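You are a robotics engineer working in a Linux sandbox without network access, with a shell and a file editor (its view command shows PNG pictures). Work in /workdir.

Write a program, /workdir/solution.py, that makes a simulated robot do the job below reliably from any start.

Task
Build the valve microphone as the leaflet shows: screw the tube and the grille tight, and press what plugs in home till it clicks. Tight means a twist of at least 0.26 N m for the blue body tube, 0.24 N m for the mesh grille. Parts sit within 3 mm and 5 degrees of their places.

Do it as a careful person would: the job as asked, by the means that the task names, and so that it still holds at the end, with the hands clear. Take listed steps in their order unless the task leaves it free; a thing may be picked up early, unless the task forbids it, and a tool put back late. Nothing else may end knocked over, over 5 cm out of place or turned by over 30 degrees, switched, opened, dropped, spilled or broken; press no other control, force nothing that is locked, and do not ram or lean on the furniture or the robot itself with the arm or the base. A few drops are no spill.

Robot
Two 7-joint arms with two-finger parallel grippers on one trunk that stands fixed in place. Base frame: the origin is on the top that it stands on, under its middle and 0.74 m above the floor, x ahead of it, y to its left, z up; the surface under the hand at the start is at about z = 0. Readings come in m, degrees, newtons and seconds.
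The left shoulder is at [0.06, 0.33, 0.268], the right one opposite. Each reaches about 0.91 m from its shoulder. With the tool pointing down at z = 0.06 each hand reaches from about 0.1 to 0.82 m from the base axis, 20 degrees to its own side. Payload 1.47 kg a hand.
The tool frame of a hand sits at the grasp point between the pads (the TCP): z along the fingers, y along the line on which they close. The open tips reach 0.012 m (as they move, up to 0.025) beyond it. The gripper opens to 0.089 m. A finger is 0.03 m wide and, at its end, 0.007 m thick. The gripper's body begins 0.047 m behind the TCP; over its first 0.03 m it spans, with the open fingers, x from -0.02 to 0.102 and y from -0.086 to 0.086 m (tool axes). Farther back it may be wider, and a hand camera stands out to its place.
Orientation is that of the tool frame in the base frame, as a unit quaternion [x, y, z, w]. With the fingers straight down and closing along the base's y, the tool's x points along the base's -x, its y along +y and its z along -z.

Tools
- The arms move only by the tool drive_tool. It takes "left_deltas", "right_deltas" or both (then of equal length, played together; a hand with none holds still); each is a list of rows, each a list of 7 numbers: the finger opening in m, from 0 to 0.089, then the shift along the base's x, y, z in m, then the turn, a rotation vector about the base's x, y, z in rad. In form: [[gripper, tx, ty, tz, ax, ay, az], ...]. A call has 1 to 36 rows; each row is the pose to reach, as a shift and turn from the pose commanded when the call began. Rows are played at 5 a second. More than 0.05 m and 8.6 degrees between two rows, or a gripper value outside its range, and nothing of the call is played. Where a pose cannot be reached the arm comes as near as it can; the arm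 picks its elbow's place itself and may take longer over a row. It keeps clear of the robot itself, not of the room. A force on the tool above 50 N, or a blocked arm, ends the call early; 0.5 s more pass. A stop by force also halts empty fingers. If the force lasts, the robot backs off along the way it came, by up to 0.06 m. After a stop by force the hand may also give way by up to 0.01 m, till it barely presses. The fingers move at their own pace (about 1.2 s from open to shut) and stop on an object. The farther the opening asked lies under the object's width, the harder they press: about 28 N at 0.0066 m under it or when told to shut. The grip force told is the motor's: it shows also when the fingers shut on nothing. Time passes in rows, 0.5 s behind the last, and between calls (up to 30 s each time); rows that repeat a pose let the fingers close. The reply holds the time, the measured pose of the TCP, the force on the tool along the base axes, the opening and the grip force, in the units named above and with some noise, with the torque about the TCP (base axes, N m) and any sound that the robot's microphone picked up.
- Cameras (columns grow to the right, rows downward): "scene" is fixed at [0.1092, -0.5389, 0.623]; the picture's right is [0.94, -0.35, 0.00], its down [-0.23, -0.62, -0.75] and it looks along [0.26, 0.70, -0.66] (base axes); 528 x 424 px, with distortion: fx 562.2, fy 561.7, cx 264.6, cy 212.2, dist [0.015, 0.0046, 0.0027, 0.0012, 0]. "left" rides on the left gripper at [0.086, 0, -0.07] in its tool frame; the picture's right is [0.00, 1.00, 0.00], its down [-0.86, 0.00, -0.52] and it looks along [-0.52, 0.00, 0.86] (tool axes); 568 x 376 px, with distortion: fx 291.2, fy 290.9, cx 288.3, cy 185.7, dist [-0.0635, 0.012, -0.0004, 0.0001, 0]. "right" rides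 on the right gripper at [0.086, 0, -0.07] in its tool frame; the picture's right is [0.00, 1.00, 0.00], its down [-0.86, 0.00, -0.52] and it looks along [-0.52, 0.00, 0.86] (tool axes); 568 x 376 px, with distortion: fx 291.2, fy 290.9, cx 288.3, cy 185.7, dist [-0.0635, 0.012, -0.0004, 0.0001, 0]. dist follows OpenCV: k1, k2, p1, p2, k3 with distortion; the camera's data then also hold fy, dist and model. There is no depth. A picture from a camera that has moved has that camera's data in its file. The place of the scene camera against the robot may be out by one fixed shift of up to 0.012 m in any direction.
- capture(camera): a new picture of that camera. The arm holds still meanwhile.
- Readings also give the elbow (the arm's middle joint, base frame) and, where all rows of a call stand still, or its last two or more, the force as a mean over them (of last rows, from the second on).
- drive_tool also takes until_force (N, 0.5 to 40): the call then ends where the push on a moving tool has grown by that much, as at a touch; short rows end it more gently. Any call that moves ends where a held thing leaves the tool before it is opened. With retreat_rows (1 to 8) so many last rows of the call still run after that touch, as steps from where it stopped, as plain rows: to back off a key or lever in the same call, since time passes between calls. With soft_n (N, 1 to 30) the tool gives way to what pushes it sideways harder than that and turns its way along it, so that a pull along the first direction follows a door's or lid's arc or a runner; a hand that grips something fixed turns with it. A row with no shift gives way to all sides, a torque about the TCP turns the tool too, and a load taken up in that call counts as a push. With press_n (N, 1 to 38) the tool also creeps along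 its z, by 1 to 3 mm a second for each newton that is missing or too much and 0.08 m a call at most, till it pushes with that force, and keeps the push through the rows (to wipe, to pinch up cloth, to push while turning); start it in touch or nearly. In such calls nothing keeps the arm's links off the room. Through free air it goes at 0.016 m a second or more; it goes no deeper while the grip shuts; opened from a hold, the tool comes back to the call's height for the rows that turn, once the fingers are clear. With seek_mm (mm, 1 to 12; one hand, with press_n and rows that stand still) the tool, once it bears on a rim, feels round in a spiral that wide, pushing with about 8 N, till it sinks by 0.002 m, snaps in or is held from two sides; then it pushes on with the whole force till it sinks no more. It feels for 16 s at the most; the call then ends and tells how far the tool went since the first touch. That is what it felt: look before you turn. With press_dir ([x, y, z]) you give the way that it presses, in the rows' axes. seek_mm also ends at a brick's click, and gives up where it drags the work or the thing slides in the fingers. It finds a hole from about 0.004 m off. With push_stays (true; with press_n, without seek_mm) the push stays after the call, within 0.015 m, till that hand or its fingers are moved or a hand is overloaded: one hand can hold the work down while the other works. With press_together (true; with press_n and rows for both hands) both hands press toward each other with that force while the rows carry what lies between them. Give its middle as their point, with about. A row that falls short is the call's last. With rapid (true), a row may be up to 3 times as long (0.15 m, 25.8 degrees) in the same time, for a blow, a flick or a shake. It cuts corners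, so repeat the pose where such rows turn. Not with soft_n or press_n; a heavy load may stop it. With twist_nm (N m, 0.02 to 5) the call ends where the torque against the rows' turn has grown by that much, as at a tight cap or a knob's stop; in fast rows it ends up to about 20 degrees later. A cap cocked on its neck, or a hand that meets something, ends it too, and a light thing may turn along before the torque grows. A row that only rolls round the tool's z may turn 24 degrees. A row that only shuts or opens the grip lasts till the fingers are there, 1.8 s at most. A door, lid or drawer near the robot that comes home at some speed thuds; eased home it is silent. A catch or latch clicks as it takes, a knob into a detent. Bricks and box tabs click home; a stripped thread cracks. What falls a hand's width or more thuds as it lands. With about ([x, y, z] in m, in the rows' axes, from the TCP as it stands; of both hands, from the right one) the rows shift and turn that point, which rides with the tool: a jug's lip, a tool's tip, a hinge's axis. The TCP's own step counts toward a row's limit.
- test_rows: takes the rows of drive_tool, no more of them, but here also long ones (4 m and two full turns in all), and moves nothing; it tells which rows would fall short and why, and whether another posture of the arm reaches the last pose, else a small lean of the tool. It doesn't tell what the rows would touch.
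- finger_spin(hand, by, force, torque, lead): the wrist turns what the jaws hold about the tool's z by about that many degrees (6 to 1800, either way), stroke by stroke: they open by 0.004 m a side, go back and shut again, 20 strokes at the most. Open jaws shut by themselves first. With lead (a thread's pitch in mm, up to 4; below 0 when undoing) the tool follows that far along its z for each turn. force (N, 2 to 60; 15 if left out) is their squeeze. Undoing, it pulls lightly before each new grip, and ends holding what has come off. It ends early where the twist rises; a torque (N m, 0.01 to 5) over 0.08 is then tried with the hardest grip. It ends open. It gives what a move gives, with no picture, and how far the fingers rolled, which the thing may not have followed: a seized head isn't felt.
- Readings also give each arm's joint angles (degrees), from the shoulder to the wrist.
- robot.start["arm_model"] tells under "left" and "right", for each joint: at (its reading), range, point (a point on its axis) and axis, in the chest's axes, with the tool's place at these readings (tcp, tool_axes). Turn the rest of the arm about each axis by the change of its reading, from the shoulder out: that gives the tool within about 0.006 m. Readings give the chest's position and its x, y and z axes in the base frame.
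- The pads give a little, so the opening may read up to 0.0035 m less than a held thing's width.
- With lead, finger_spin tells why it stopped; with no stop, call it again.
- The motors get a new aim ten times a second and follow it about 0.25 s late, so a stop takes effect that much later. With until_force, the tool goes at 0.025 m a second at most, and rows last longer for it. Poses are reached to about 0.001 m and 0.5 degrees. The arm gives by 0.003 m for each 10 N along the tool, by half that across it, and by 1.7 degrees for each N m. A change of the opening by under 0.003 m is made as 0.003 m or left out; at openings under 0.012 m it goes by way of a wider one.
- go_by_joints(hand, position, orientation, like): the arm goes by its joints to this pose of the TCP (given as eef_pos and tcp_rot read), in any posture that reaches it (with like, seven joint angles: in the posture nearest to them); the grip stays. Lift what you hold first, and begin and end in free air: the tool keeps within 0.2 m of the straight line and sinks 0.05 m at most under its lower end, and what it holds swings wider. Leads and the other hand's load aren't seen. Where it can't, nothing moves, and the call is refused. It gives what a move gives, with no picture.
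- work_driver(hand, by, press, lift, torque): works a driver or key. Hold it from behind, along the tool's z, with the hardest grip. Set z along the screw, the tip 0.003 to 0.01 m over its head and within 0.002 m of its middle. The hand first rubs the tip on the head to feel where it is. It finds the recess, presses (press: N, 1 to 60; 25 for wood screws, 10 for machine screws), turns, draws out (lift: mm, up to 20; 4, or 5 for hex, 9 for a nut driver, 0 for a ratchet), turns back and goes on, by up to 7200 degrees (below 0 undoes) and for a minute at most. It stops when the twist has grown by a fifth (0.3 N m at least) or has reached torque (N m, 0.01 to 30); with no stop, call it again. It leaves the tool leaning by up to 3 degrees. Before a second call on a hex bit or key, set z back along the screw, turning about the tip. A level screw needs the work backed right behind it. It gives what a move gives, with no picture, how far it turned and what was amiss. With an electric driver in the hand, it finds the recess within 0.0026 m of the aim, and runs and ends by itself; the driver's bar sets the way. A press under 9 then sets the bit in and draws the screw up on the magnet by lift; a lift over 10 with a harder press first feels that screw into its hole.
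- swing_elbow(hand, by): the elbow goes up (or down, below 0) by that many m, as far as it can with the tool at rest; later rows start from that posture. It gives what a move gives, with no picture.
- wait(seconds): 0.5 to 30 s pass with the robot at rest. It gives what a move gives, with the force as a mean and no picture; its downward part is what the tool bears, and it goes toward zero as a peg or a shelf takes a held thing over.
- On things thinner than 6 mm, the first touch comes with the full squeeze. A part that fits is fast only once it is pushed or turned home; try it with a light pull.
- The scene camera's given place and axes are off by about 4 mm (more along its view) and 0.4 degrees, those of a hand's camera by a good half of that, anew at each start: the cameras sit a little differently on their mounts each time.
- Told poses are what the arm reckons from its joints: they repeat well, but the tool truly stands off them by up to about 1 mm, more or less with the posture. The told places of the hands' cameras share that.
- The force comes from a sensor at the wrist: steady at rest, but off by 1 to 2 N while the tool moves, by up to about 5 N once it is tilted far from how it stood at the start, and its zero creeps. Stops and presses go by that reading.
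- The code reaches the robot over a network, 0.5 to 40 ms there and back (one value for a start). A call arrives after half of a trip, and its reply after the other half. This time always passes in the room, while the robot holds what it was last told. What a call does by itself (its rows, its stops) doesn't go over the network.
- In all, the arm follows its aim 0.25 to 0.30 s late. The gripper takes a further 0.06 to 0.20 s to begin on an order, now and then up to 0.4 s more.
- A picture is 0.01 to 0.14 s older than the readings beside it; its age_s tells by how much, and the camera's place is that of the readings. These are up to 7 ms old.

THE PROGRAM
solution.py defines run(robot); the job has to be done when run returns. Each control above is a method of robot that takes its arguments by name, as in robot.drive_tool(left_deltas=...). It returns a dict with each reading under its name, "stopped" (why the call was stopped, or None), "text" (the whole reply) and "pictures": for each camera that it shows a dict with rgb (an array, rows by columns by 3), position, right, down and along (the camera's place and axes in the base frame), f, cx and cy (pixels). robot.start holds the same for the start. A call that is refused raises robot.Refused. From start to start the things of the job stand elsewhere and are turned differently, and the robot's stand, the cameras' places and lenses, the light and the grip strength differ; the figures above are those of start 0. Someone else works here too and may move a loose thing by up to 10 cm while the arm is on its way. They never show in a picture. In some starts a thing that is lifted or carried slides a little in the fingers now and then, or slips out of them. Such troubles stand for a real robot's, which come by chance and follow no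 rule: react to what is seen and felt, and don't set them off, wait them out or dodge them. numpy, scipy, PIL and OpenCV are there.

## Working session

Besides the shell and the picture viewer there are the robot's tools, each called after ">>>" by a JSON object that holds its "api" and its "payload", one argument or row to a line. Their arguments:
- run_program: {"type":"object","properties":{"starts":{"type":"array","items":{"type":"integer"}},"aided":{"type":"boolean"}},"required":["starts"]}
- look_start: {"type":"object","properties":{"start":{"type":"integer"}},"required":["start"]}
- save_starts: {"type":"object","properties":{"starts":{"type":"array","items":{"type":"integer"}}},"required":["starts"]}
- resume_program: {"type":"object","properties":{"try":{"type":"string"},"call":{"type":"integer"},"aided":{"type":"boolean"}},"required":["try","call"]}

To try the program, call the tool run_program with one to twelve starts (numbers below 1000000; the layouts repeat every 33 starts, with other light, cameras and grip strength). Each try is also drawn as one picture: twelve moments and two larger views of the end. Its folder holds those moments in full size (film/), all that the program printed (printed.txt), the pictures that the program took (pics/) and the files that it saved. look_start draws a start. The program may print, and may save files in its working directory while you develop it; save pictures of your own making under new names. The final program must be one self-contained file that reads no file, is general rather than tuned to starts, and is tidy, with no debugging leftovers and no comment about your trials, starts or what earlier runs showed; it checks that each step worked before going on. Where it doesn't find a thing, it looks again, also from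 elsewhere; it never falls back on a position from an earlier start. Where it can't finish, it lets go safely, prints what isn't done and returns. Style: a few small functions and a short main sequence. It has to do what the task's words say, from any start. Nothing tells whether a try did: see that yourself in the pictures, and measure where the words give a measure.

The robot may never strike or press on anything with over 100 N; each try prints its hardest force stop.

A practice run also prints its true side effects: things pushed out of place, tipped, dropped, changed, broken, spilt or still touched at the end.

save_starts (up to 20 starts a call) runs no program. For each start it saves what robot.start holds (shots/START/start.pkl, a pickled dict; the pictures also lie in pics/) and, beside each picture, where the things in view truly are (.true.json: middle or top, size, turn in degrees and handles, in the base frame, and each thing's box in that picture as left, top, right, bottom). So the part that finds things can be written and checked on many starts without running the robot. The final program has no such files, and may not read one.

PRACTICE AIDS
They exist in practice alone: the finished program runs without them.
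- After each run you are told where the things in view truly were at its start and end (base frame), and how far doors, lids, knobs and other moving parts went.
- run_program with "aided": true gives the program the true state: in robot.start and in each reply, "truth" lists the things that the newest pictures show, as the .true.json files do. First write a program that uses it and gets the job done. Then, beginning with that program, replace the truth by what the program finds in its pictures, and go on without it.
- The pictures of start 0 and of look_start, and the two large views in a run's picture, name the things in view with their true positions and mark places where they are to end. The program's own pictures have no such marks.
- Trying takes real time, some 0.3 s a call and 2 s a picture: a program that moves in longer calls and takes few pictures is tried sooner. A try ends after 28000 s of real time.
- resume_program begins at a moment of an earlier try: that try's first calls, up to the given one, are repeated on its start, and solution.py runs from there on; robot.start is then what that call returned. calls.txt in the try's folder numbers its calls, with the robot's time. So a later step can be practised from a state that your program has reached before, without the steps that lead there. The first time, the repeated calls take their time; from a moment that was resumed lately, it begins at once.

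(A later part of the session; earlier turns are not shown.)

```bash
cd /workdir && cat src/50_robot.py
```

```text
# ---------------------------------------------------------------- the robot

OPEN, SHUT = 0.089, 0.0
NEVER, RISKY = 100, 14  # costs of a pose: out of reach, and likely to touch something
STIFFNESS = np.array([1500, 1500, 1000, 1000, 1000, 800, 800])  # of the joints, in N m for each radian
PAD_GIVE = 0.00008  # m for each newton


class Trouble(Exception):
    """A step did not work."""


class Arm:
    """The kinematics of one arm, for many postures at once. Angles are in radians."""

    def __init__(self, model, chest):
        self.at, self.limits = np.radians(model["at"]), np.radians(model["range"]).T
        self.limits[0, 1] = np.radians(-55)  # the upper arm isn't to lean far back into unseen room
        self.limits[1, 3], self.limits[0, 5] = np.radians([174, -62])  # nor the hand to fold close to the arm
        self.refused = np.zeros((0, 7))
        self.axes, self.points = unit(np.array(model["axis"])), np.array(model["point"]) + chest
        self.sense = np.sign(self.axes[0, 2])  # the left arm counts its rolling joints the other way
        self.tool = frame(np.array(model["tcp"]) + chest, model["tool_axes"][2], model["tool_axes"][0])

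    def chain(self, joints):
        """The tool's pose, and a point on each joint's axis with that axis."""
        steps = np.tile(EYE, (len(joints), 7, 1, 1))
        turns = Rotation.from_rotvec(((joints - self.at)[..., None] * self.axes).reshape(-1, 3))
        steps[..., :3, :3] = turns.as_matrix().reshape(-1, 7, 3, 3)
        steps[..., :3, 3] = self.points - (steps[..., :3, :3] @ self.points[..., None])[..., 0]
        for k in range(1, 7):
            steps[:, k] = steps[:, k - 1] @ steps[:, k]
        axes = (steps[..., :3, :3] @ self.axes[..., None])[..., 0]
        return steps[:, 6] @ self.tool, apply(steps, self.points[:, None])[:, :, 0], axes

    def balls(self, joints):
        """The middles of balls of 48 mm radius that make up the arm from the elbow to the gripper."""
        tool, points, axes = self.chain(joints)
        offsets = np.array([(0, -0.01), (0, 0.05), (0.06, 0.055), (0.12, 0.035), (0.18, 0), (0.25, 0), (0.32, 0)])
        forearm = points[:, 5, None] - offsets * [self.sense, 1] @ axes[:, 4:6]
        wrist = tool[:, None, :3, 3] - np.c_[[0.17, 0.215, 0.26]] * tool[:, None, :3, 2]
        return np.concatenate([points[:, 2:4], forearm, wrist], axis=1)

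    def give(self, joints, force):
        """The shift and turn by which the tool gives way to this force on it."""
        tool, points, axes = (x[0] for x in self.chain(joints[None]))
        J = np.c_[np.cross(axes, tool[:3, 3] - points), axes].T
        return J @ (force @ J[:3] / STIFFNESS) + np.r_[force, 0, 0, 0] * PAD_GIVE

    def limbs(self, joints):
        points = self.chain(joints[None])[1][0]
        return [rod("black", width, -60, norm(b - a) / MM + more, axes=frame(a, b - a, [0.5, 0.6, 0.7]))
                for a, b, width, more in zip(points[[1, 3, 4]], points[[3, 4, 6]], (190, 150, 130), (60, 60, 0))]

    def solve(self, targets, like=None):
        """Joint angles for each target, near `like` or else in the easiest posture, and a cost for the strain."""
        if like is not None:
            return self._descend(targets, np.broadcast_to(like, (len(targets), 7)), False)
        wrist = targets[:, :3, 3] - 0.15 * targets[:, :3, 2] - self.points[0]
        seeds = np.radians([[0, 10, 0, 120, 0, 50, 0], [-22, 5, 26, 150, 158, -25, 0], [22, 5, -26, 150, -158, -25, 0]])
        joints, targets = np.repeat(seeds, len(targets), axis=0), np.tile(targets, (len(seeds), 1, 1))
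        joints[:, 0] += np.tile(np.arctan2(wrist[:, 1], wrist[:, 0]) * self.sense, len(seeds))
        tool, _, axes = self.chain(joints)
        joints[:, 6] = (steps_to(tool, targets)[:, 3:] * axes[:, 6]).sum(1)
        joints, strain = self._descend(targets, joints, True)
        best = strain.reshape(len(seeds), -1).argmin(0) * len(wrist) + np.arange(len(wrist))
        return joints[best], strain[best]

    def shunned(self, joints):
        """From 0 to 1: how near each posture is to one that the robot refused."""
        return np.exp(-np.square((joints[..., None, :6] - self.refused[:, :6]) / 0.25).sum(-1)).max(-1, initial=0)

    def _descend(self, targets, joints, afresh):
        low, high = self.limits + np.radians([[3], [-3]])
        for k in range(40):
            tool, points, axes = self.chain(joints)
            miss = steps_to(tool, targets) * [1, 1, 1, 0.3, 0.3, 0.3]
            J = np.concatenate([np.cross(axes, tool[:, None, :3, 3] - points), 0.3 * axes], axis=2).transpose(0, 2, 1)
            bound = np.arange(7) < (6 if afresh and k < 12 else 7)
            crowding = (np.maximum(joints - high + 0.2, 0) - np.maximum(low + 0.2 - joints, 0)) * bound
            wish = -(crowding + joints * [0, 0, 0.2, 0, 0.03, 0, 0] * afresh) * (k < 32)
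            lack = miss[..., None] - J @ wish[..., None]
            shares = J.transpose(0, 2, 1) * np.exp(-100 * crowding ** 2)[..., None]
            step = wish + (shares @ np.linalg.solve(J @ shares + 2e-4 * np.eye(6), lack))[..., 0]
            joints = joints + step / np.maximum(1, np.abs(step).max(1, keepdims=True) / 0.4)
            joints = np.where(bound, np.clip(joints, low, high), (joints + np.pi) % (2 * np.pi) - np.pi)
        strain = 40 * (crowding ** 2).sum(1) + 0.3 * joints[:, 2] ** 2 + 0.25 * joints[:, 4] ** 2 + 15 * self.shunned(joints)
        return joints, np.where(norm(miss, axis=1) < 0.0007, strain, NEVER)


def steps_to(poses, targets):
    turns = Rotation.from_matrix(targets[:, :3, :3] @ poses[:, :3, :3].transpose(0, 2, 1))
    return np.c_[targets[:, :3, 3] - poses[:, :3, 3], turns.as_rotvec()]


class Hand:
    """One arm with its gripper and camera: what it last read, what it holds, and its plain moves."""

    def __init__(self, robot, side):
        self.robot, self.side, self.sign = robot, side, 1 if side == "left" else -1
        self.arm = Arm(robot.start["arm_model"][side], np.array(robot.start["chest position"]))
        self.cast, self.mount = colour_cast(robot.start["pictures"][side]), EYE
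        self.grip, self.load, self.held, self.width, self.loose, self.other = OPEN, None, EYE, 0.0, False, None
        self.rest, self.clicked, self.aim, self.mishaps = np.zeros(3), False, EYE, []
        self.read(robot.start)

    def read(self, reply):
        self.pose = shift(*reply[self.side + "_eef_pos"])
        self.pose[:3, :3] = Rotation.from_quat(reply[self.side + "_tcp_rot"]).as_matrix()
        self.joints = np.radians(reply[self.side + "_joint angles"])
        self.opening = reply[self.side + "_opening"]
        self.force = np.array(reply.get(self.side + "_mean force", reply[self.side + "_force"]))

    def is_at(self, pose, within):
        return norm(step_between(self.pose, pose) * [1, 1, 1, 0.1, 0.1, 0.1]) < within

    def call(self, control, **arguments):
        reply = getattr(self.robot, control)(**arguments)
        self.read(reply)
        self.other.read(reply)
        self.clicked |= "snap" in reply["text"]
        for hand in (self, self.other):
            if hand.load and (hand.opening < max(hand.width - 0.005, 0.001) or hand is self and "left the tool" in reply["text"]):
                name, hand.load = hand.load, None
                raise Trouble(f"the {name} slipped from the fingers")
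        return reply

    def play(self, steps, **options):
        rows = [[float(self.grip)] + [float(x) for x in step] for step in steps]
        return self.call("drive_tool", **{self.side + "_deltas": rows}, **options)

    def move(self, target, pace=0.025, rest=1, **options):
        """Goes straight to the target with so many metres a row. Tells whether nothing stopped it."""
        while True:
            step = step_between(self.pose, target)
            count = int(max(norm(step[:3]) / pace, norm(step[3:]) / 0.12)) + 1
            shares = np.minimum(np.arange(1, count + rest + 1) / count, 1)[:36]
            reply = self.play(shares[:, None] * step, **options)
            if reply["stopped"] or shares[-1] == 1 or norm(step_between(self.pose, target)) > norm(step) - 0.005:
                return not reply["stopped"]

    def glide(self, target, force=8):
        """Goes straight to the target, but no farther than a touch."""
        if not self.move(target, 0.01, until_force=force):
            raise Trouble(f"the {self.side} hand met something on its way")

    def move_exactly(self, target, pace=0.025):
        self.move(target, pace, rest=2)
        for _ in range(3):
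            miss = step_between(self.pose, target)
            if norm(miss[:3]) > 0.0003 or norm(miss[3:]) > 0.006:
                self.play([0.6 * miss] * 2)

    def tare(self):
        self.call("wait", seconds=1)
        self.rest, self.clicked = self.force, False

    def push(self):
        """How hard the tool bears down."""
        return (self.force - self.rest)[2]

    def bear(self, push):
        """Moves the arm's aim so that the tool, staying where it is, comes nearer to pushing straight down that hard."""
        step = self.arm.give(self.joints, self.force - self.rest - push * UP)
        self.play([step / 2, step, step, step])

    def slide(self, push, x, y):
        """Shifts the tool sideways while it bears down that hard."""
        step = self.arm.give(self.joints, (self.push() - push) * UP) + [x, y, 0, 0, 0, 0]
        self.play([step / 2, step, step, step])

    def ease(self, push=0.0):
        for _ in range(5):
            if norm(self.force - self.rest - push * UP) > 1.2:
                self.bear(push)

        if abs(opening - self.grip) > 0.0005:
            self.grip = np.clip(opening, SHUT, OPEN)
            self.play(np.zeros((3, 6)))

    def take(self, name, T, grasp):
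        """Feels its way to a grasp on the part that lies at T, and closes. After a touch it leaves room for the fingers to close."""
        if not self.move(T @ grasp.pose, 0.002, until_force=3.5):
            growth = finger_tip(grasp.width) - finger_tip(self.opening)
            self.move(self.pose @ shift(z=-0.0005 - max(growth, 0)), 0.002)
        held = inv(self.pose) @ T
        self.set_grip(grasp.width + 0.002 if grasp.opening < grasp.width else SHUT)
        if not -0.004 < self.opening - grasp.width < 0.003:
            raise Trouble(f"the fingers did not close on the {name} as they should")
        self.load, self.held, self.width, self.loose = name, held, self.opening, grasp.kind == "loose"

    def loosened(self, gap):
        """The opening that leaves this gap between each finger and the load."""
        return self.opening + 2 * gap * (-1 if self.load == "rubber ring" and not self.loose else 1)

    def release(self, gap):
        opening, self.load = self.loosened(gap), None
        self.set_grip(opening)

    def swing(self, joints):
        """Goes by the joints to this posture. Tells whether the robot took the order."""
        pose = self.arm.chain(joints[None])[0][0]
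        try:
            reply = self.call("go_by_joints", hand=self.side, position=pose[:3, 3].tolist(), like=np.degrees(joints).tolist(),
                              orientation=Rotation.from_matrix(pose[:3, :3]).as_quat().tolist())
        except self.robot.Refused:
            self.arm.refused = np.r_[self.arm.refused, joints[None]]
            return False
        if reply["stopped"]:
            raise Trouble(f"the {self.side} arm was stopped on its way")
        return True

    def look(self):
        self.call("wait", seconds=0.5)
        picture = self.robot.capture(camera=self.side)["pictures"][self.side]
        return View(picture, self.pose @ CAMERA @ self.mount, placed(fingers(self.opening), self.pose), self.cast)

    def calibrate(self, views):
        """Finds how the camera truly sits on the hand from the finger tips in these views, and corrects the views."""
        tips = [(v, v.fingers[:2], lambda x, v=v: inv(v.pose @ nudge(EYE, x)), v.fingers[2:]) for v in views]
        offset = nudge(EYE, align(tips, spans((2, 2, 4, 0, 0, 0.25)), (14, 6, 3, 2))[0])
        self.mount = self.mount @ offset
        for view in views:
            view.pose = view.pose @ offset
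            view.blind = view.covered(view.fingers)

    def outside(self):
        """Points on the gripper and its load, in the tool's frame."""
        points = cloud(round(self.opening / MM))[0]
        return np.r_[points, apply(self.held, surface(self.load)[0][::3])] if self.load else points

    def carried(self):
        return placed(SHAPES.get(self.load, []), self.pose @ self.held)

    def shapes(self):
        return placed(gripper(self.opening), self.pose) + self.carried()

    def body(self):
        return self.shapes() + self.arm.limbs(self.joints)
```

```bash
cd /workdir && cat src/70_taking.py
```

```text
# ---------------------------------------------------------------- taking parts

IN_HAND = (1.5, 0.3, 1.5, 0.5, 4, 0.5)
BETWEEN_ARMS = (1.2, 1.2, 1.2, 0.3, 0.3, 0.3)


def note(*words):
    pass


def checkpoint(label):
    pass


def take_stock(bench):
    """Surveys the table and finds everything that rests on it."""
    views = []
    for hand in bench.hands[::-1]:
        seen = bench.survey(hand)
        if hand.mount is EYE:
            hand.calibrate(seen)
        views += seen
    bench.surveys += 1
    for name in FLAT:
        bench.places[name], merit = search(name, views, bench.places)
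        note("found", name, merit, bench.places[name])
    bench.places["base"] = turn_base(bench.places["base"], views, bench.built())
    bench.clutter.update(views, bench.shapes())
    for name in SHAPES:
        if name in SEATS and name not in bench.fitted and name not in [hand.load for hand in bench.hands]:
            hints = [bench.places["base"] @ seat_of(name) @ shift(z=0.002)] if name == bench.next_part() else []
            bench.places[name], merit = search(name, views, bench.poses(), TABLE, hints, partial(bench.suspicion, name))
            note("found", name, merit, bench.places[name])
    bench.clutter.update([], bench.shapes())


def is_round(name):
    return name not in FLAT_GRIPS


def fitting_costs(bench, hand, name):
    """For each kind of grasp, how hard it would be for this hand to bring the part to its place, at worst by a new hold."""
    grasps = list({(g.kind, *np.round(g.pose[:2, 1], 3)): g for g in top_grasps(name)[::-1]}.values())
    poses = shift(z=FALLS.get(name, 0)) @ bench.places["base"] @ seat_of(name) @ np.array([g.pose for g in grasps])
    openings = np.array([np.clip(g.opening, g.width - 0.004, g.width + 0.007) for g in grasps])
    cost = bench.effort(hand, poses, openings, (0, 0.02, 0.06), [name], way=UP)
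    return {g.kind: min(RISKY, *(c for c, h in zip(cost, grasps) if h.kind == g.kind)) for g in grasps}


def as_grasped(name, T):
    """A resting part's pose, turned within its symmetry to how its grasps count it."""
    if "ring" in name and way_of(T) == 2:
        return T @ shift(z=0.0065) @ turn("x", 180)
    return frame(T[:3, 3], T[:3, 2], UP) if name in SIDE_GRIPS and way_of(T) == 1 else T


def choose_grasp(bench, name, hands, fitting):
    """The cheapest way to take a resting part: the hand and the grasp."""
    T = as_grasped(name, bench.places[name])
    way = way_of(T) * (name in SIDE_GRIPS)
    grasps = (top_grasps, side_grasps, foot_grasps)[way](name) + loose_grasps(name)
    poses, openings = T @ np.array([g.pose for g in grasps]), np.array([g.opening for g in grasps])
    cost = np.array([g.cost for g in grasps]) + 2 * (1 + poses[:, 2, 2]) + NEVER * (poses[:, 2, 2] > 0.05 - 0.4 * (way_of(T) > 0))
    easiest = {hand: min(g.cost + fitting[hand][g.kind] for g in top_grasps(name)) for hand in bench.hands}
    choices = []
    for hand in hands:
        turning = 0.3 * norm(steps_to(hand.pose[None], poses)[:, 3:], axis=1) * (len(hands) == 1)
        onward = [min(easiest.values()) if g.kind == "loose" else easiest[hand.other] if way else fitting[hand][g.kind] for g in grasps]
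        best, least = cheapest(cost + turning + onward, lambda k: bench.effort(hand, poses[k], openings[k], (0, 0.015, 0.04, 0.08), [name]))
        if best is not None:
            choices.append((least + norm(T[:3, 3] - hand.arm.points[0]), hand, grasps[best]))
    if not choices:
        bench.missed.append((name, T))
        raise Trouble(f"no hand reaches the {name}")
    note("choices", name, *[(c[1].side, round(c[0], 2), round(c[2].cost, 2), c[2].kind, round(c[2].width / MM)) for c in choices])
    return min(choices, key=lambda choice: choice[0])[1:]


def fetch(bench, name):
    """Gives the hand that holds the part as it is needed for fitting, and the part's seat."""
    for _ in range(3):
        fitting = {hand: fitting_costs(bench, hand, name) for hand in bench.hands}
        note("fitting", *[(h.side, round(float(min(f.values())), 1)) for h, f in fitting.items()])
        hand = next((hand for hand in bench.hands if hand.load), None) or pick(bench, name, fitting)
        if not hand.loose:
            if name in SIDE_GRIPS and hand.held[2, 2] > -0.6 and min(fitting[hand.other].values()) < RISKY:
                hand = hand_over(bench, hand, fitting[hand.other])
            seat = choose_seat(bench, hand)
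            if seat is not None:
                return hand, seat
        put_down(bench, hand, fitting)
    raise Trouble(f"no hand can bring the {name} to its place")


def put_down(bench, hand, fitting=None):
    """Sets what the hand holds down in the open, where it is easy to take again for fitting, and lets go of it."""
    name = hand.load
    low = min([hand.pose[2, 3] - 0.03] + [skin(s, 0.005)[:, 2].min() for s in hand.carried()])
    middle = middle_of(hand.carried() or hand.shapes()[:2])
    spots = np.array([shift(x, y, 0.01 - low) @ turn("z", yaw) @ shift(*-middle[:2]) @ hand.pose
                      for x, y, yaw in product(np.arange(0.2, 0.46, 0.02), np.arange(-0.46, 0.5, 0.02), range(0, 360, 45))])
    ground = apply(spots @ inv(hand.pose), middle[None])[:, 0] * [1, 1, 0] + 0.005 * UP
    things = [s for s in bench.shapes() if s.half[:2].min() < 0.09]
    rims = Solid([bar("wood", 210, width, 0, 9, (209, width - 1), axes=bench.places[n]) for n, width in zip(BOARDS, (210, 250))])
    room = np.minimum(np.minimum(Solid(things).distance(ground), bench.clutter.distance(ground)), rims.distance(ground) + 0.02)
    retakes = retaking(name, hand.pose @ hand.held) if fitting else []

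    def efforts(k):
        again = [bench.effort(h, spots[k] @ inv(hand.pose) @ pose, g.opening, (0, 0.04)) + (fitting[h][g.kind] if g.kind in fitting[h]
                 else min(fitting[h.other].values())) for h in bench.hands for g, pose in retakes]
        return bench.effort(hand, spots[k], hand.opening, (0.01, 0.05), way=UP) + np.min(again or [0], axis=0).clip(max=2 * RISKY)

    bench.park(hand.other)
    best, _ = cheapest(3 * crowding(room[:, None], 0.08) + 3 * np.abs(ground[:, 1]), efforts)
    note("put down", name, _, spots[best][:3, 3], room[best])
    if best is not None:
        bench.travel(hand, spots[best], 0.05, UP)
    hand.move(shift(z=-hand.pose[2, 3]) @ hand.pose, 0.003, until_force=3)
    place = hand.pose @ hand.held
    hand.release(0.005)
    if name:
        bench.places[name] = place
    bench.rise(hand)


def retaking(name, T):
    """A few of the best grasps for a part that comes to rest at this pose, each with its pose of the tool."""
    T = as_grasped(name, T)
    grasps = (top_grasps, side_grasps, foot_grasps)[way_of(T) * (name in SIDE_GRIPS)](name)
    sound = sorted((g for g in grasps if abs((T @ g.pose)[2, 1]) < 0.2 and (T @ g.pose)[2, 2] < -0.6), key=lambda g: -g.cost)
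    distinct = {tuple(np.round((T @ g.pose)[:2, 0] * 0.8)): g for g in sound}
    return [(g, T @ g.pose) for g in sorted(distinct.values(), key=lambda g: g.cost)[:4]]


def look_for(bench, hand, name, approach):
    """Finds a part near where it was, from above and aside of the way that the hand will come. Gives the view."""
    middle = apply(bench.places[name], middle_of(SHAPES[name])[None])
    bench.park(hand.other)
    bench.vantage(hand, middle + 0.015 * UP, lambda ways: 4 * np.abs(ways @ approach - 0.8), distances=(0.2, 0.24), slopes=(50, 65, 80))
    view = hand.look()
    T, merit = search(name, [view], bench.poses(), middle[:, :2] + [[-0.12], [0.12]])
    note("looked for", name, merit, T)
    if merit < SURE:
        bench.missed.append((name, bench.places[name]))
        raise Trouble(f"the {name} is not where it was")
    bench.places[name] = T
    return view


def approach(bench, hand, name, grasp, back):
    """Brings the hand to so far behind a grasp, with the fingers set for it. Gives the part's pose as the grasp counts it."""
    T = as_grasped(name, bench.places[name])
    hand.set_grip(min(hand.grip, grasp.opening))
    bench.travel(hand, T @ grasp.pose, back)
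    hand.set_grip(grasp.opening)
    return T


def close_in(bench, name, fitting):
    """Brings a hand close over a part, looking at it on the way. Gives the hand and the grasp, or None if the part was moved."""
    hand, grasp = choose_grasp(bench, name, bench.hands, fitting)
    views = [look_for(bench, hand, name, (as_grasped(name, bench.places[name]) @ grasp.pose @ CAMERA)[:3, 2])]
    for hands, back in ((bench.hands, 0.08), (None, 0.03)):
        hand, grasp = choose_grasp(bench, name, hands or [hand], fitting)
        bench.park(hand.other)
        approach(bench, hand, name, grasp, back)
        views.append(hand.look())
        T, merit = settle(name, bench.places[name], views[-1:], bench.poses())
        moved = norm((T - bench.places[name]) @ np.r_[middle_of(SHAPES[name]), 1]) > 0.006
        if merit < SURE or moved and not hands:
            note("moved", name, merit, T)
            hand.glide(hand.pose @ shift(z=back - 0.09))
            return None
        if moved:
            views, bench.places[name] = views[-1:], T
        bench.places[name], both = settle(name, bench.places[name], views, bench.poses())
        note("seen", name, merit, both, len(views), bench.places[name], T)
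    return hand, grasp


def pick(bench, name, fitting):
    """Takes a part from where it rests, and gives the hand that holds it."""
    choice = close_in(bench, name, fitting) or close_in(bench, name, fitting)
    if not choice:
        raise Trouble(f"the {name} is not where it was")
    hand, grasp = choice
    T = approach(bench, hand, name, grasp, 0.02)
    hand.take(name, T, grasp)
    del bench.places[name]
    hand.move(shift(z=0.03) @ hand.pose if way_of(T) == 0 else hand.pose @ shift(z=-0.03), 0.005, until_force=15)
    bench.rise(hand)
    feel_load(hand, [hand.look()])
    return hand


def feel_load(hand, views):
    """Finds how the part sits between the fingers."""
    T, found = refit(placed(SHAPES[hand.load], hand.held), hand.pose, views, IN_HAND, hand.shapes()[:8])
    note("in hand", hand.load, found, T @ hand.held, hand.pose @ hand.held, colour_match(hand.load, 0, (T @ hand.held)[None], views)[0])
    if found > 0.25:
        hand.held = inv(hand.pose) @ T @ hand.held
    if hand.load == "rubber ring" and colour_match(hand.load, 0, (hand.pose @ hand.held)[None], views)[0] < 0.15:
        hand.load = None
        raise Trouble("the rubber ring is not on the fingers")


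def hand_over(bench, giver, fitting):
    """Passes a part to the other hand, which takes it by its top end, and gives that hand."""
    taker, name = giver.other, giver.load
    part = giver.held = frame(giver.held[:3, 3], giver.held[:3, 2], UP if abs(giver.held[2, 2]) < 0.8 else EYE[0, :3])
    solid, grasps = Solid(gripper(giver.opening)), top_grasps(name)

    def closeness(grasp):
        points, margin = cloud(round(grasp.opening / MM))
        room = solid.distance(apply(part @ grasp.pose, points))
        return crowding(room[None] + 0.001, margin)[0] + 1 - (part @ grasp.pose)[2, 0]

    grasp = grasps[cheapest(np.array([g.cost + fitting[g.kind] - 1 for g in grasps]), lambda k: [closeness(grasps[i]) for i in k])[0]]
    between = part @ grasp.pose
    pair = frame(between[:3, 3], UP - between[:3, 2], UP + between[:3, 2] + 0.01 * between[:3, 0])
    spots = np.array([shift(x, y, z) @ turn("z", bearing) @ frame([0, 0, 0], [0, -giver.sign, 0], -UP) @ turn("z", lean) @ inv(pair)
                      for x, y, z, bearing, lean in product((0.26, 0.32, 0.38), np.arange(-0.16, 0.25, 0.08), (0.09, 0.13, 0.17, 0.22),
                                                            (-30, 0, 30), (0, -30, 30))])

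    def efforts(k):
        return (bench.effort(giver, spots[k], giver.opening, (0, 0.03, 0.06), spare=0.025)
                + bench.effort(taker, spots[k] @ between, grasp.opening, (0, 0.03, 0.06, 0.1), spare=0.025)
                + crowding(bench.room(giver, apply(spots[k] @ part, surface(name)[0][::20])), 0.04))

    best, cost = cheapest(12 * spots[:, 2, 3] + 3 * np.abs(spots[:, 1, 3]), efforts)
    note("hand over", name, closeness(grasp), grasp.kind, cost, spots[best][:3, 3])
    bench.travel(giver, spots[best])
    taker.set_grip(grasp.opening)
    own, views = giver.look(), []
    feel_load(giver, [own])
    for back in (0.08, 0.025):
        bench.travel(taker, giver.pose @ giver.held @ grasp.pose, back)
        views.append(taker.look())
    T = sight_load(giver, own, views)
    bench.travel(taker, T @ grasp.pose, 0.015)
    taker.take(name, T, grasp)
    giver.release(0.006)
    giver.glide(giver.pose @ shift(z=-0.06))
    feel_load(taker, [taker.look()])
    bench.park(giver)
    return taker


def sight_load(holder, own, views):
    """Where the other arm has to expect the held part, from the holder's view and from the other arm's."""
    shapes, tips = placed(SHAPES[holder.load], holder.held), fingers(holder.opening)
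    pivot = shift(*middle_of(shapes))

    def part(x):
        return nudge(pivot, x[:6]) @ inv(pivot)

    def tool(x):
        return nudge(holder.pose, x[6:])

    near = placed(tips, holder.pose)
    targets = [(own, shapes, lambda x: inv(own.pose) @ holder.pose @ part(x), own.fingers)]
    for v in views:
        targets.append((v, shapes, lambda x, v=v: inv(v.pose) @ tool(x) @ part(x), v.fingers + near))
        targets.append((v, tips[:2], lambda x, v=v: inv(v.pose) @ tool(x), v.fingers + near[2:] + placed(shapes, holder.pose)))
    x, found = align(targets, spans(IN_HAND, BETWEEN_ARMS))
    note("sight load", found, x[:3] / MM, np.degrees(x[3:6]), x[6:9] / MM)
    return tool(x) @ part(x) @ holder.held
```

```bash
cd /workdir && cat src/80_fitting.py src/90_main.py
```

```text
# ---------------------------------------------------------------- fitting parts

# Where each part's lower end comes to sit on the base, and the height at which it meets what takes it, in mm.
SEATS = {
    "transformer": (-11.3, -7.6, 77.5, 84), "capacitor": (-9.85, 9.1, 77.5, 84), "valve": (12.65, 0, 77.5, 84),
    "circuit board": (0, 0, 77.6, 84), "rubber ring": (0, 0, 62, 77.6), "tube": (0, 0, 68, 77.6),
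    "brass ring": (0, 0, 148, 164), "capsule": (0, 0, 166, 173.6), "grille": (0, 0, 154, 164),
    "post": (56.6, 0, 12, 35.3), "pop screen": (56.6, 0, 117, 137),
}
FALLS = {"rubber ring": 0.072}  # it is let go over the valve, which the fingers inside it can't pass


def seat_of(name):
    return shift(*np.array(SEATS[name][:3]) * MM)


def choose_seat(bench, hand):
    """The held part's place on the base, rolled so that the hand has most room there, or None if it has too little."""
    name = hand.load
    seats = np.array([seat_of(name) @ turn("z", roll) for roll in (ROUND if is_round(name) else (0, 180))])
    poses = tool_at(bench, hand, seats, FALLS.get(name, 0))
    cost = bench.effort(hand, poses, hand.loosened(0.0035), (0, 0.01, 0.03, 0.06), way=UP, spare=0.004)
    note("seat", name, np.sort(cost)[:3])
    return seats[cost.argmin()] if cost.min() < NEVER else None


def tool_at(bench, hand, seat, height):
    """The tool's pose that holds the part so high over its seat."""
    return shift(z=height) @ bench.places["base"] @ seat @ inv(hand.held)


def height_over(bench, hand, seat):
    return (hand.pose @ hand.held - bench.places["base"] @ seat)[2, 3]


def depth_of(name):
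    """How far a part goes down after it meets what takes it."""
    return (SEATS[name][3] - SEATS[name][2]) * MM


def relate(bench, hand, own):
    """Corrects how the part sits in the hand and where the base stands for that hand, from its own view and the other hand's."""
    watch = hand.other.look()
    feel_load(hand, [own, watch])
    built, load = bench.built(), placed(SHAPES[hand.load], hand.held)
    base, _ = refit(built, bench.places["base"], [own, watch], (2, 2, 1, 0, 0, 1.5), hand.shapes()[:8] + hand.carried())
    pivot, head = shift(*middle_of(load)), shift(z=0.08)

    def part(x):
        return hand.pose @ nudge(pivot, x[:6]) @ inv(pivot)

    def stand(x):
        return base @ nudge(head, x[6:12]) @ inv(head)

    targets = []
    for view in (own, watch):
        def camera(x, view=view):
            return inv(nudge(view.pose, x[12:] * (view is watch)))
        screen = view.fingers + hand.shapes()[:8] * (view is watch)
        targets += [(view, load, lambda x, camera=camera: camera(x) @ part(x), screen + placed(built, base)),
                    (view, built, lambda x, camera=camera: camera(x) @ stand(x), screen + hand.carried())]
    x, found = align(targets, spans(IN_HAND, (1.5, 1.5, 1, 0.2, 0.2, 1.5), BETWEEN_ARMS), (6, 3, 2, 2))
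    note("relate", hand.load, found, x[:3] / MM, np.degrees(x[3:6]), (stand(x) - bench.places["base"])[:3, 3] / MM, np.degrees(x[9:12]), x[12:15] / MM, part(x) @ hand.held)
    if found[::2].max() < 0.25 or found[1::2].max() < 0.25:
        raise Trouble(f"the {hand.load} or the base doesn't show where it should")
    hand.held, bench.places["base"] = inv(hand.pose) @ part(x) @ hand.held, stand(x)


def present(bench, hand, seat):
    """Holds the part true just over its place, with the other hand watching from the side."""
    name, built = hand.load, bench.built()
    low = FALLS.get(name, depth_of(name)) + 0.006
    tops = [(s.pose[2, 3] + norm(s.half * s.pose[2, :3], 1)) for s in built if norm(s.pose[:2, 3] - seat[:2, 3]) < 0.03]
    high = max(max(tops) - seat[2, 3] + 0.012, low + 0.006)
    bench.park(hand.other)
    bench.travel(hand, tool_at(bench, hand, seat, low), high - low, UP)
    own = hand.look()
    there = refit(built, bench.places["base"], [own], (2, 2, 1, 0, 0, 1.5), hand.shapes()[:8] + hand.carried())[1]
    note("base there", name, there)
    if there < 0.2:
        raise Trouble("the base is not where it was")
    sights = (bench.places["base"] @ seat)[:3, 3] + np.c_[[min(low - 0.004, 0.02), low + 0.003, low + 0.01, high]] * UP
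    bench.vantage(hand.other, sights, lambda ways: 3 * np.abs(ways @ hand.pose[:3, 0]) - ways[:, 2],
                  placed(hand.body(), shift(z=low - high - 0.01)))
    relate(bench, hand, own)
    hand.move(tool_at(bench, hand, seat, high), 0.005)
    hand.glide(tool_at(bench, hand, seat, low), 4)
    relate(bench, hand, hand.look())
    hand.move_exactly(tool_at(bench, hand, seat, low - 0.003))


def enter(bench, hand, seat):
    """Lowers the part into or over what takes it. Where it comes to stand on the rim, it slides round in a spiral."""
    name = hand.load
    hand.tare()
    hand.move(tool_at(bench, hand, seat, -0.002), 0.001, rest=0, until_force=3)
    hand.call("wait", seconds=0.5)
    note("entered", name, height_over(bench, hand, seat) / MM, hand.pose @ hand.held)
    inside = min(depth_of(name) - 0.0018, max(height_over(bench, hand, seat) - 0.0015, depth_of(name) - 0.003))
    angles = np.sqrt(17.5 * np.arange(60))
    steps = list(np.diff(0.08 * MM * angles * np.exp(1j * angles)))
    for count in range(90):
        if hand.clicked or height_over(bench, hand, seat) < inside:
            note("sought", name, count, len(steps), height_over(bench, hand, seat) / MM, hand.pose @ hand.held)
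            return hand.ease(2)
        step = steps.pop(0) if steps and hand.push() > 1.5 else 0
        hand.slide(2.8, step.real, step.imag)
    raise Trouble(f"the {name} did not go in")


def press_home(bench, hand, seat):
    """Pushes a plug in, harder and harder, till it clicks."""
    for _ in range(25):
        if not hand.clicked and hand.push() < 32 and height_over(bench, hand, seat) > -0.005:
            hand.bear(hand.push() + 5)
    note("pressed", hand.load, hand.push(), height_over(bench, hand, seat) / MM, hand.pose @ hand.held)
    hand.ease()
    if not hand.clicked:
        raise Trouble(f"the {hand.load} did not click home")
    hand.release(0.0035)


def lay_down(bench, hand, seat):
    """Sets a part down on its shoulder or its thread."""
    for _ in range(15):
        if hand.push() < 5 and height_over(bench, hand, seat) > -0.002:
            hand.bear(hand.push() + 4)
    note("laid", hand.load, hand.push(), height_over(bench, hand, seat) / MM, hand.pose @ hand.held)
    hand.ease()
    if height_over(bench, hand, seat) > 0.004 + 0.003 * (hand.load in THREADED):
        raise Trouble(f"the {hand.load} did not go down")
    hand.release(0.004)


def let_fall(bench, hand, seat):
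    """Lets the rubber ring slide off the fingers and down over the head."""
    hand.move_exactly(tool_at(bench, hand, seat, FALLS[hand.load]))
    hand.release(0.0035)
    hand.look()
    hand.other.look()
    note("fell", "rubber ring", bench.places["base"] @ seat)


def tighten(bench, name):
    """Takes a part that stands on its thread along its axis, and screws it tight."""
    grasps = [g for g in top_grasps(name) if g.cost == 0]
    poses, opening = bench.poses()[name] @ np.array([g.pose for g in grasps]), grasps[0].width + 0.014

    def cost(hand):
        wrist = hand.arm.solve(poses)[0][:, 6] ** 2
        return bench.effort(hand, poses, opening, (0, 0.06), [name]) + 0.5 * wrist + norm((hand.pose - poses[0])[:3, 3])

    hand = min(bench.hands, key=lambda hand: cost(hand).min())
    grip = bench.fitted[name] @ grasps[cost(hand).argmin()].pose
    bench.park(hand.other)
    hand.set_grip(opening)
    bench.travel(hand, bench.places["base"] @ grip, 0.06)
    old = bench.places["base"]
    bench.places["base"], found = refit(bench.built(), bench.places["base"], [hand.look()], (1.5, 1.5, 0.3, 0, 0, 1.5))
    note("to screw", name, found, (bench.places["base"] - old)[:3, 3] / MM, bench.poses()[name])
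    if found < 0.25:
        raise Trouble(f"the {name} is not where it was")
    hand.glide(bench.places["base"] @ grip)
    hand.move_exactly(bench.places["base"] @ grip)
    for _ in range(3):
        reply = hand.call("finger_spin", hand=hand.side, by=1100, force=25, torque=0.34, lead=1.3)
        hand.grip = hand.opening
        if reply["stopped"]:
            break
    bench.rise(hand)
    hand.look()
    note("spun", name, bench.poses()[name]); note("base", bench.places["base"])
    if "rose to the torque" not in reply["text"]:
        raise Trouble(f"the {name} did not get tight")


# ---------------------------------------------------------------- the job

ATTEMPTS = 4


def draw_back(bench, keep):
    """Takes both hands clear after something went amiss. A part stays in the hand only if it is to be kept."""
    for hand in sorted(bench.hands, key=lambda hand: bool(hand.load)):
        if not hand.load and hand.other.load and norm((hand.pose - hand.other.pose)[:3, 3]) < 0.1:
            hand.release(0.006)
            hand.move(hand.pose @ shift(z=-0.06), 0.005, until_force=8)
        elif not hand.load and hand.pose[2, 3] < 0.06:
            hand.release(0.004)
        bench.rise(hand)
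    for hand in bench.hands:
        if hand.load and not keep or not hand.load and hand.grip == SHUT and hand.opening > 0.001:
            put_down(bench, hand)


def fit_part(bench, name):
    hand, seat = fetch(bench, name)
    checkpoint("held")
    present(bench, hand, seat)
    checkpoint("presented")
    if name in FALLS:
        let_fall(bench, hand, seat)
    else:
        enter(bench, hand, seat)
        (lay_down if name in THREADED or "ring" in name else press_home)(bench, hand, seat)
    bench.fitted[name] = seat
    bench.rise(hand)
    hand.other.look()
    note("DONE", name, bench.poses()[name])
    bench.park(hand.other)


def persist(bench, step, name):
    """Takes a step with a part; after each mishap it draws back, surveys the table anew and tries again."""
    for attempt in range(ATTEMPTS):
        try:
            if attempt:
                draw_back(bench, keep=attempt % 2 == 1)
            if attempt or not bench.places:
                take_stock(bench)
            step(bench, name)
            for hand in bench.hands:
                hand.mishaps.clear()
            return
        except Trouble as trouble:
            print(f"{name}: {trouble}")
            for hand in bench.hands:
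                hand.mishaps.append(hand.aim)
            note("TROUBLE", trouble)
    raise Trouble(f"gave up on the {name}")


def run(robot):
    bench = Bench(robot)
    try:
        for name in SEATS:
            persist(bench, fit_part, name)
            if name in THREADED:
                persist(bench, tighten, name)
    except Trouble as trouble:
        print(f"{trouble}; not fitted:", ", ".join(name for name in SEATS if name not in bench.fitted))
        draw_back(bench, keep=False)
    for hand in bench.hands:
        bench.park(hand)
```

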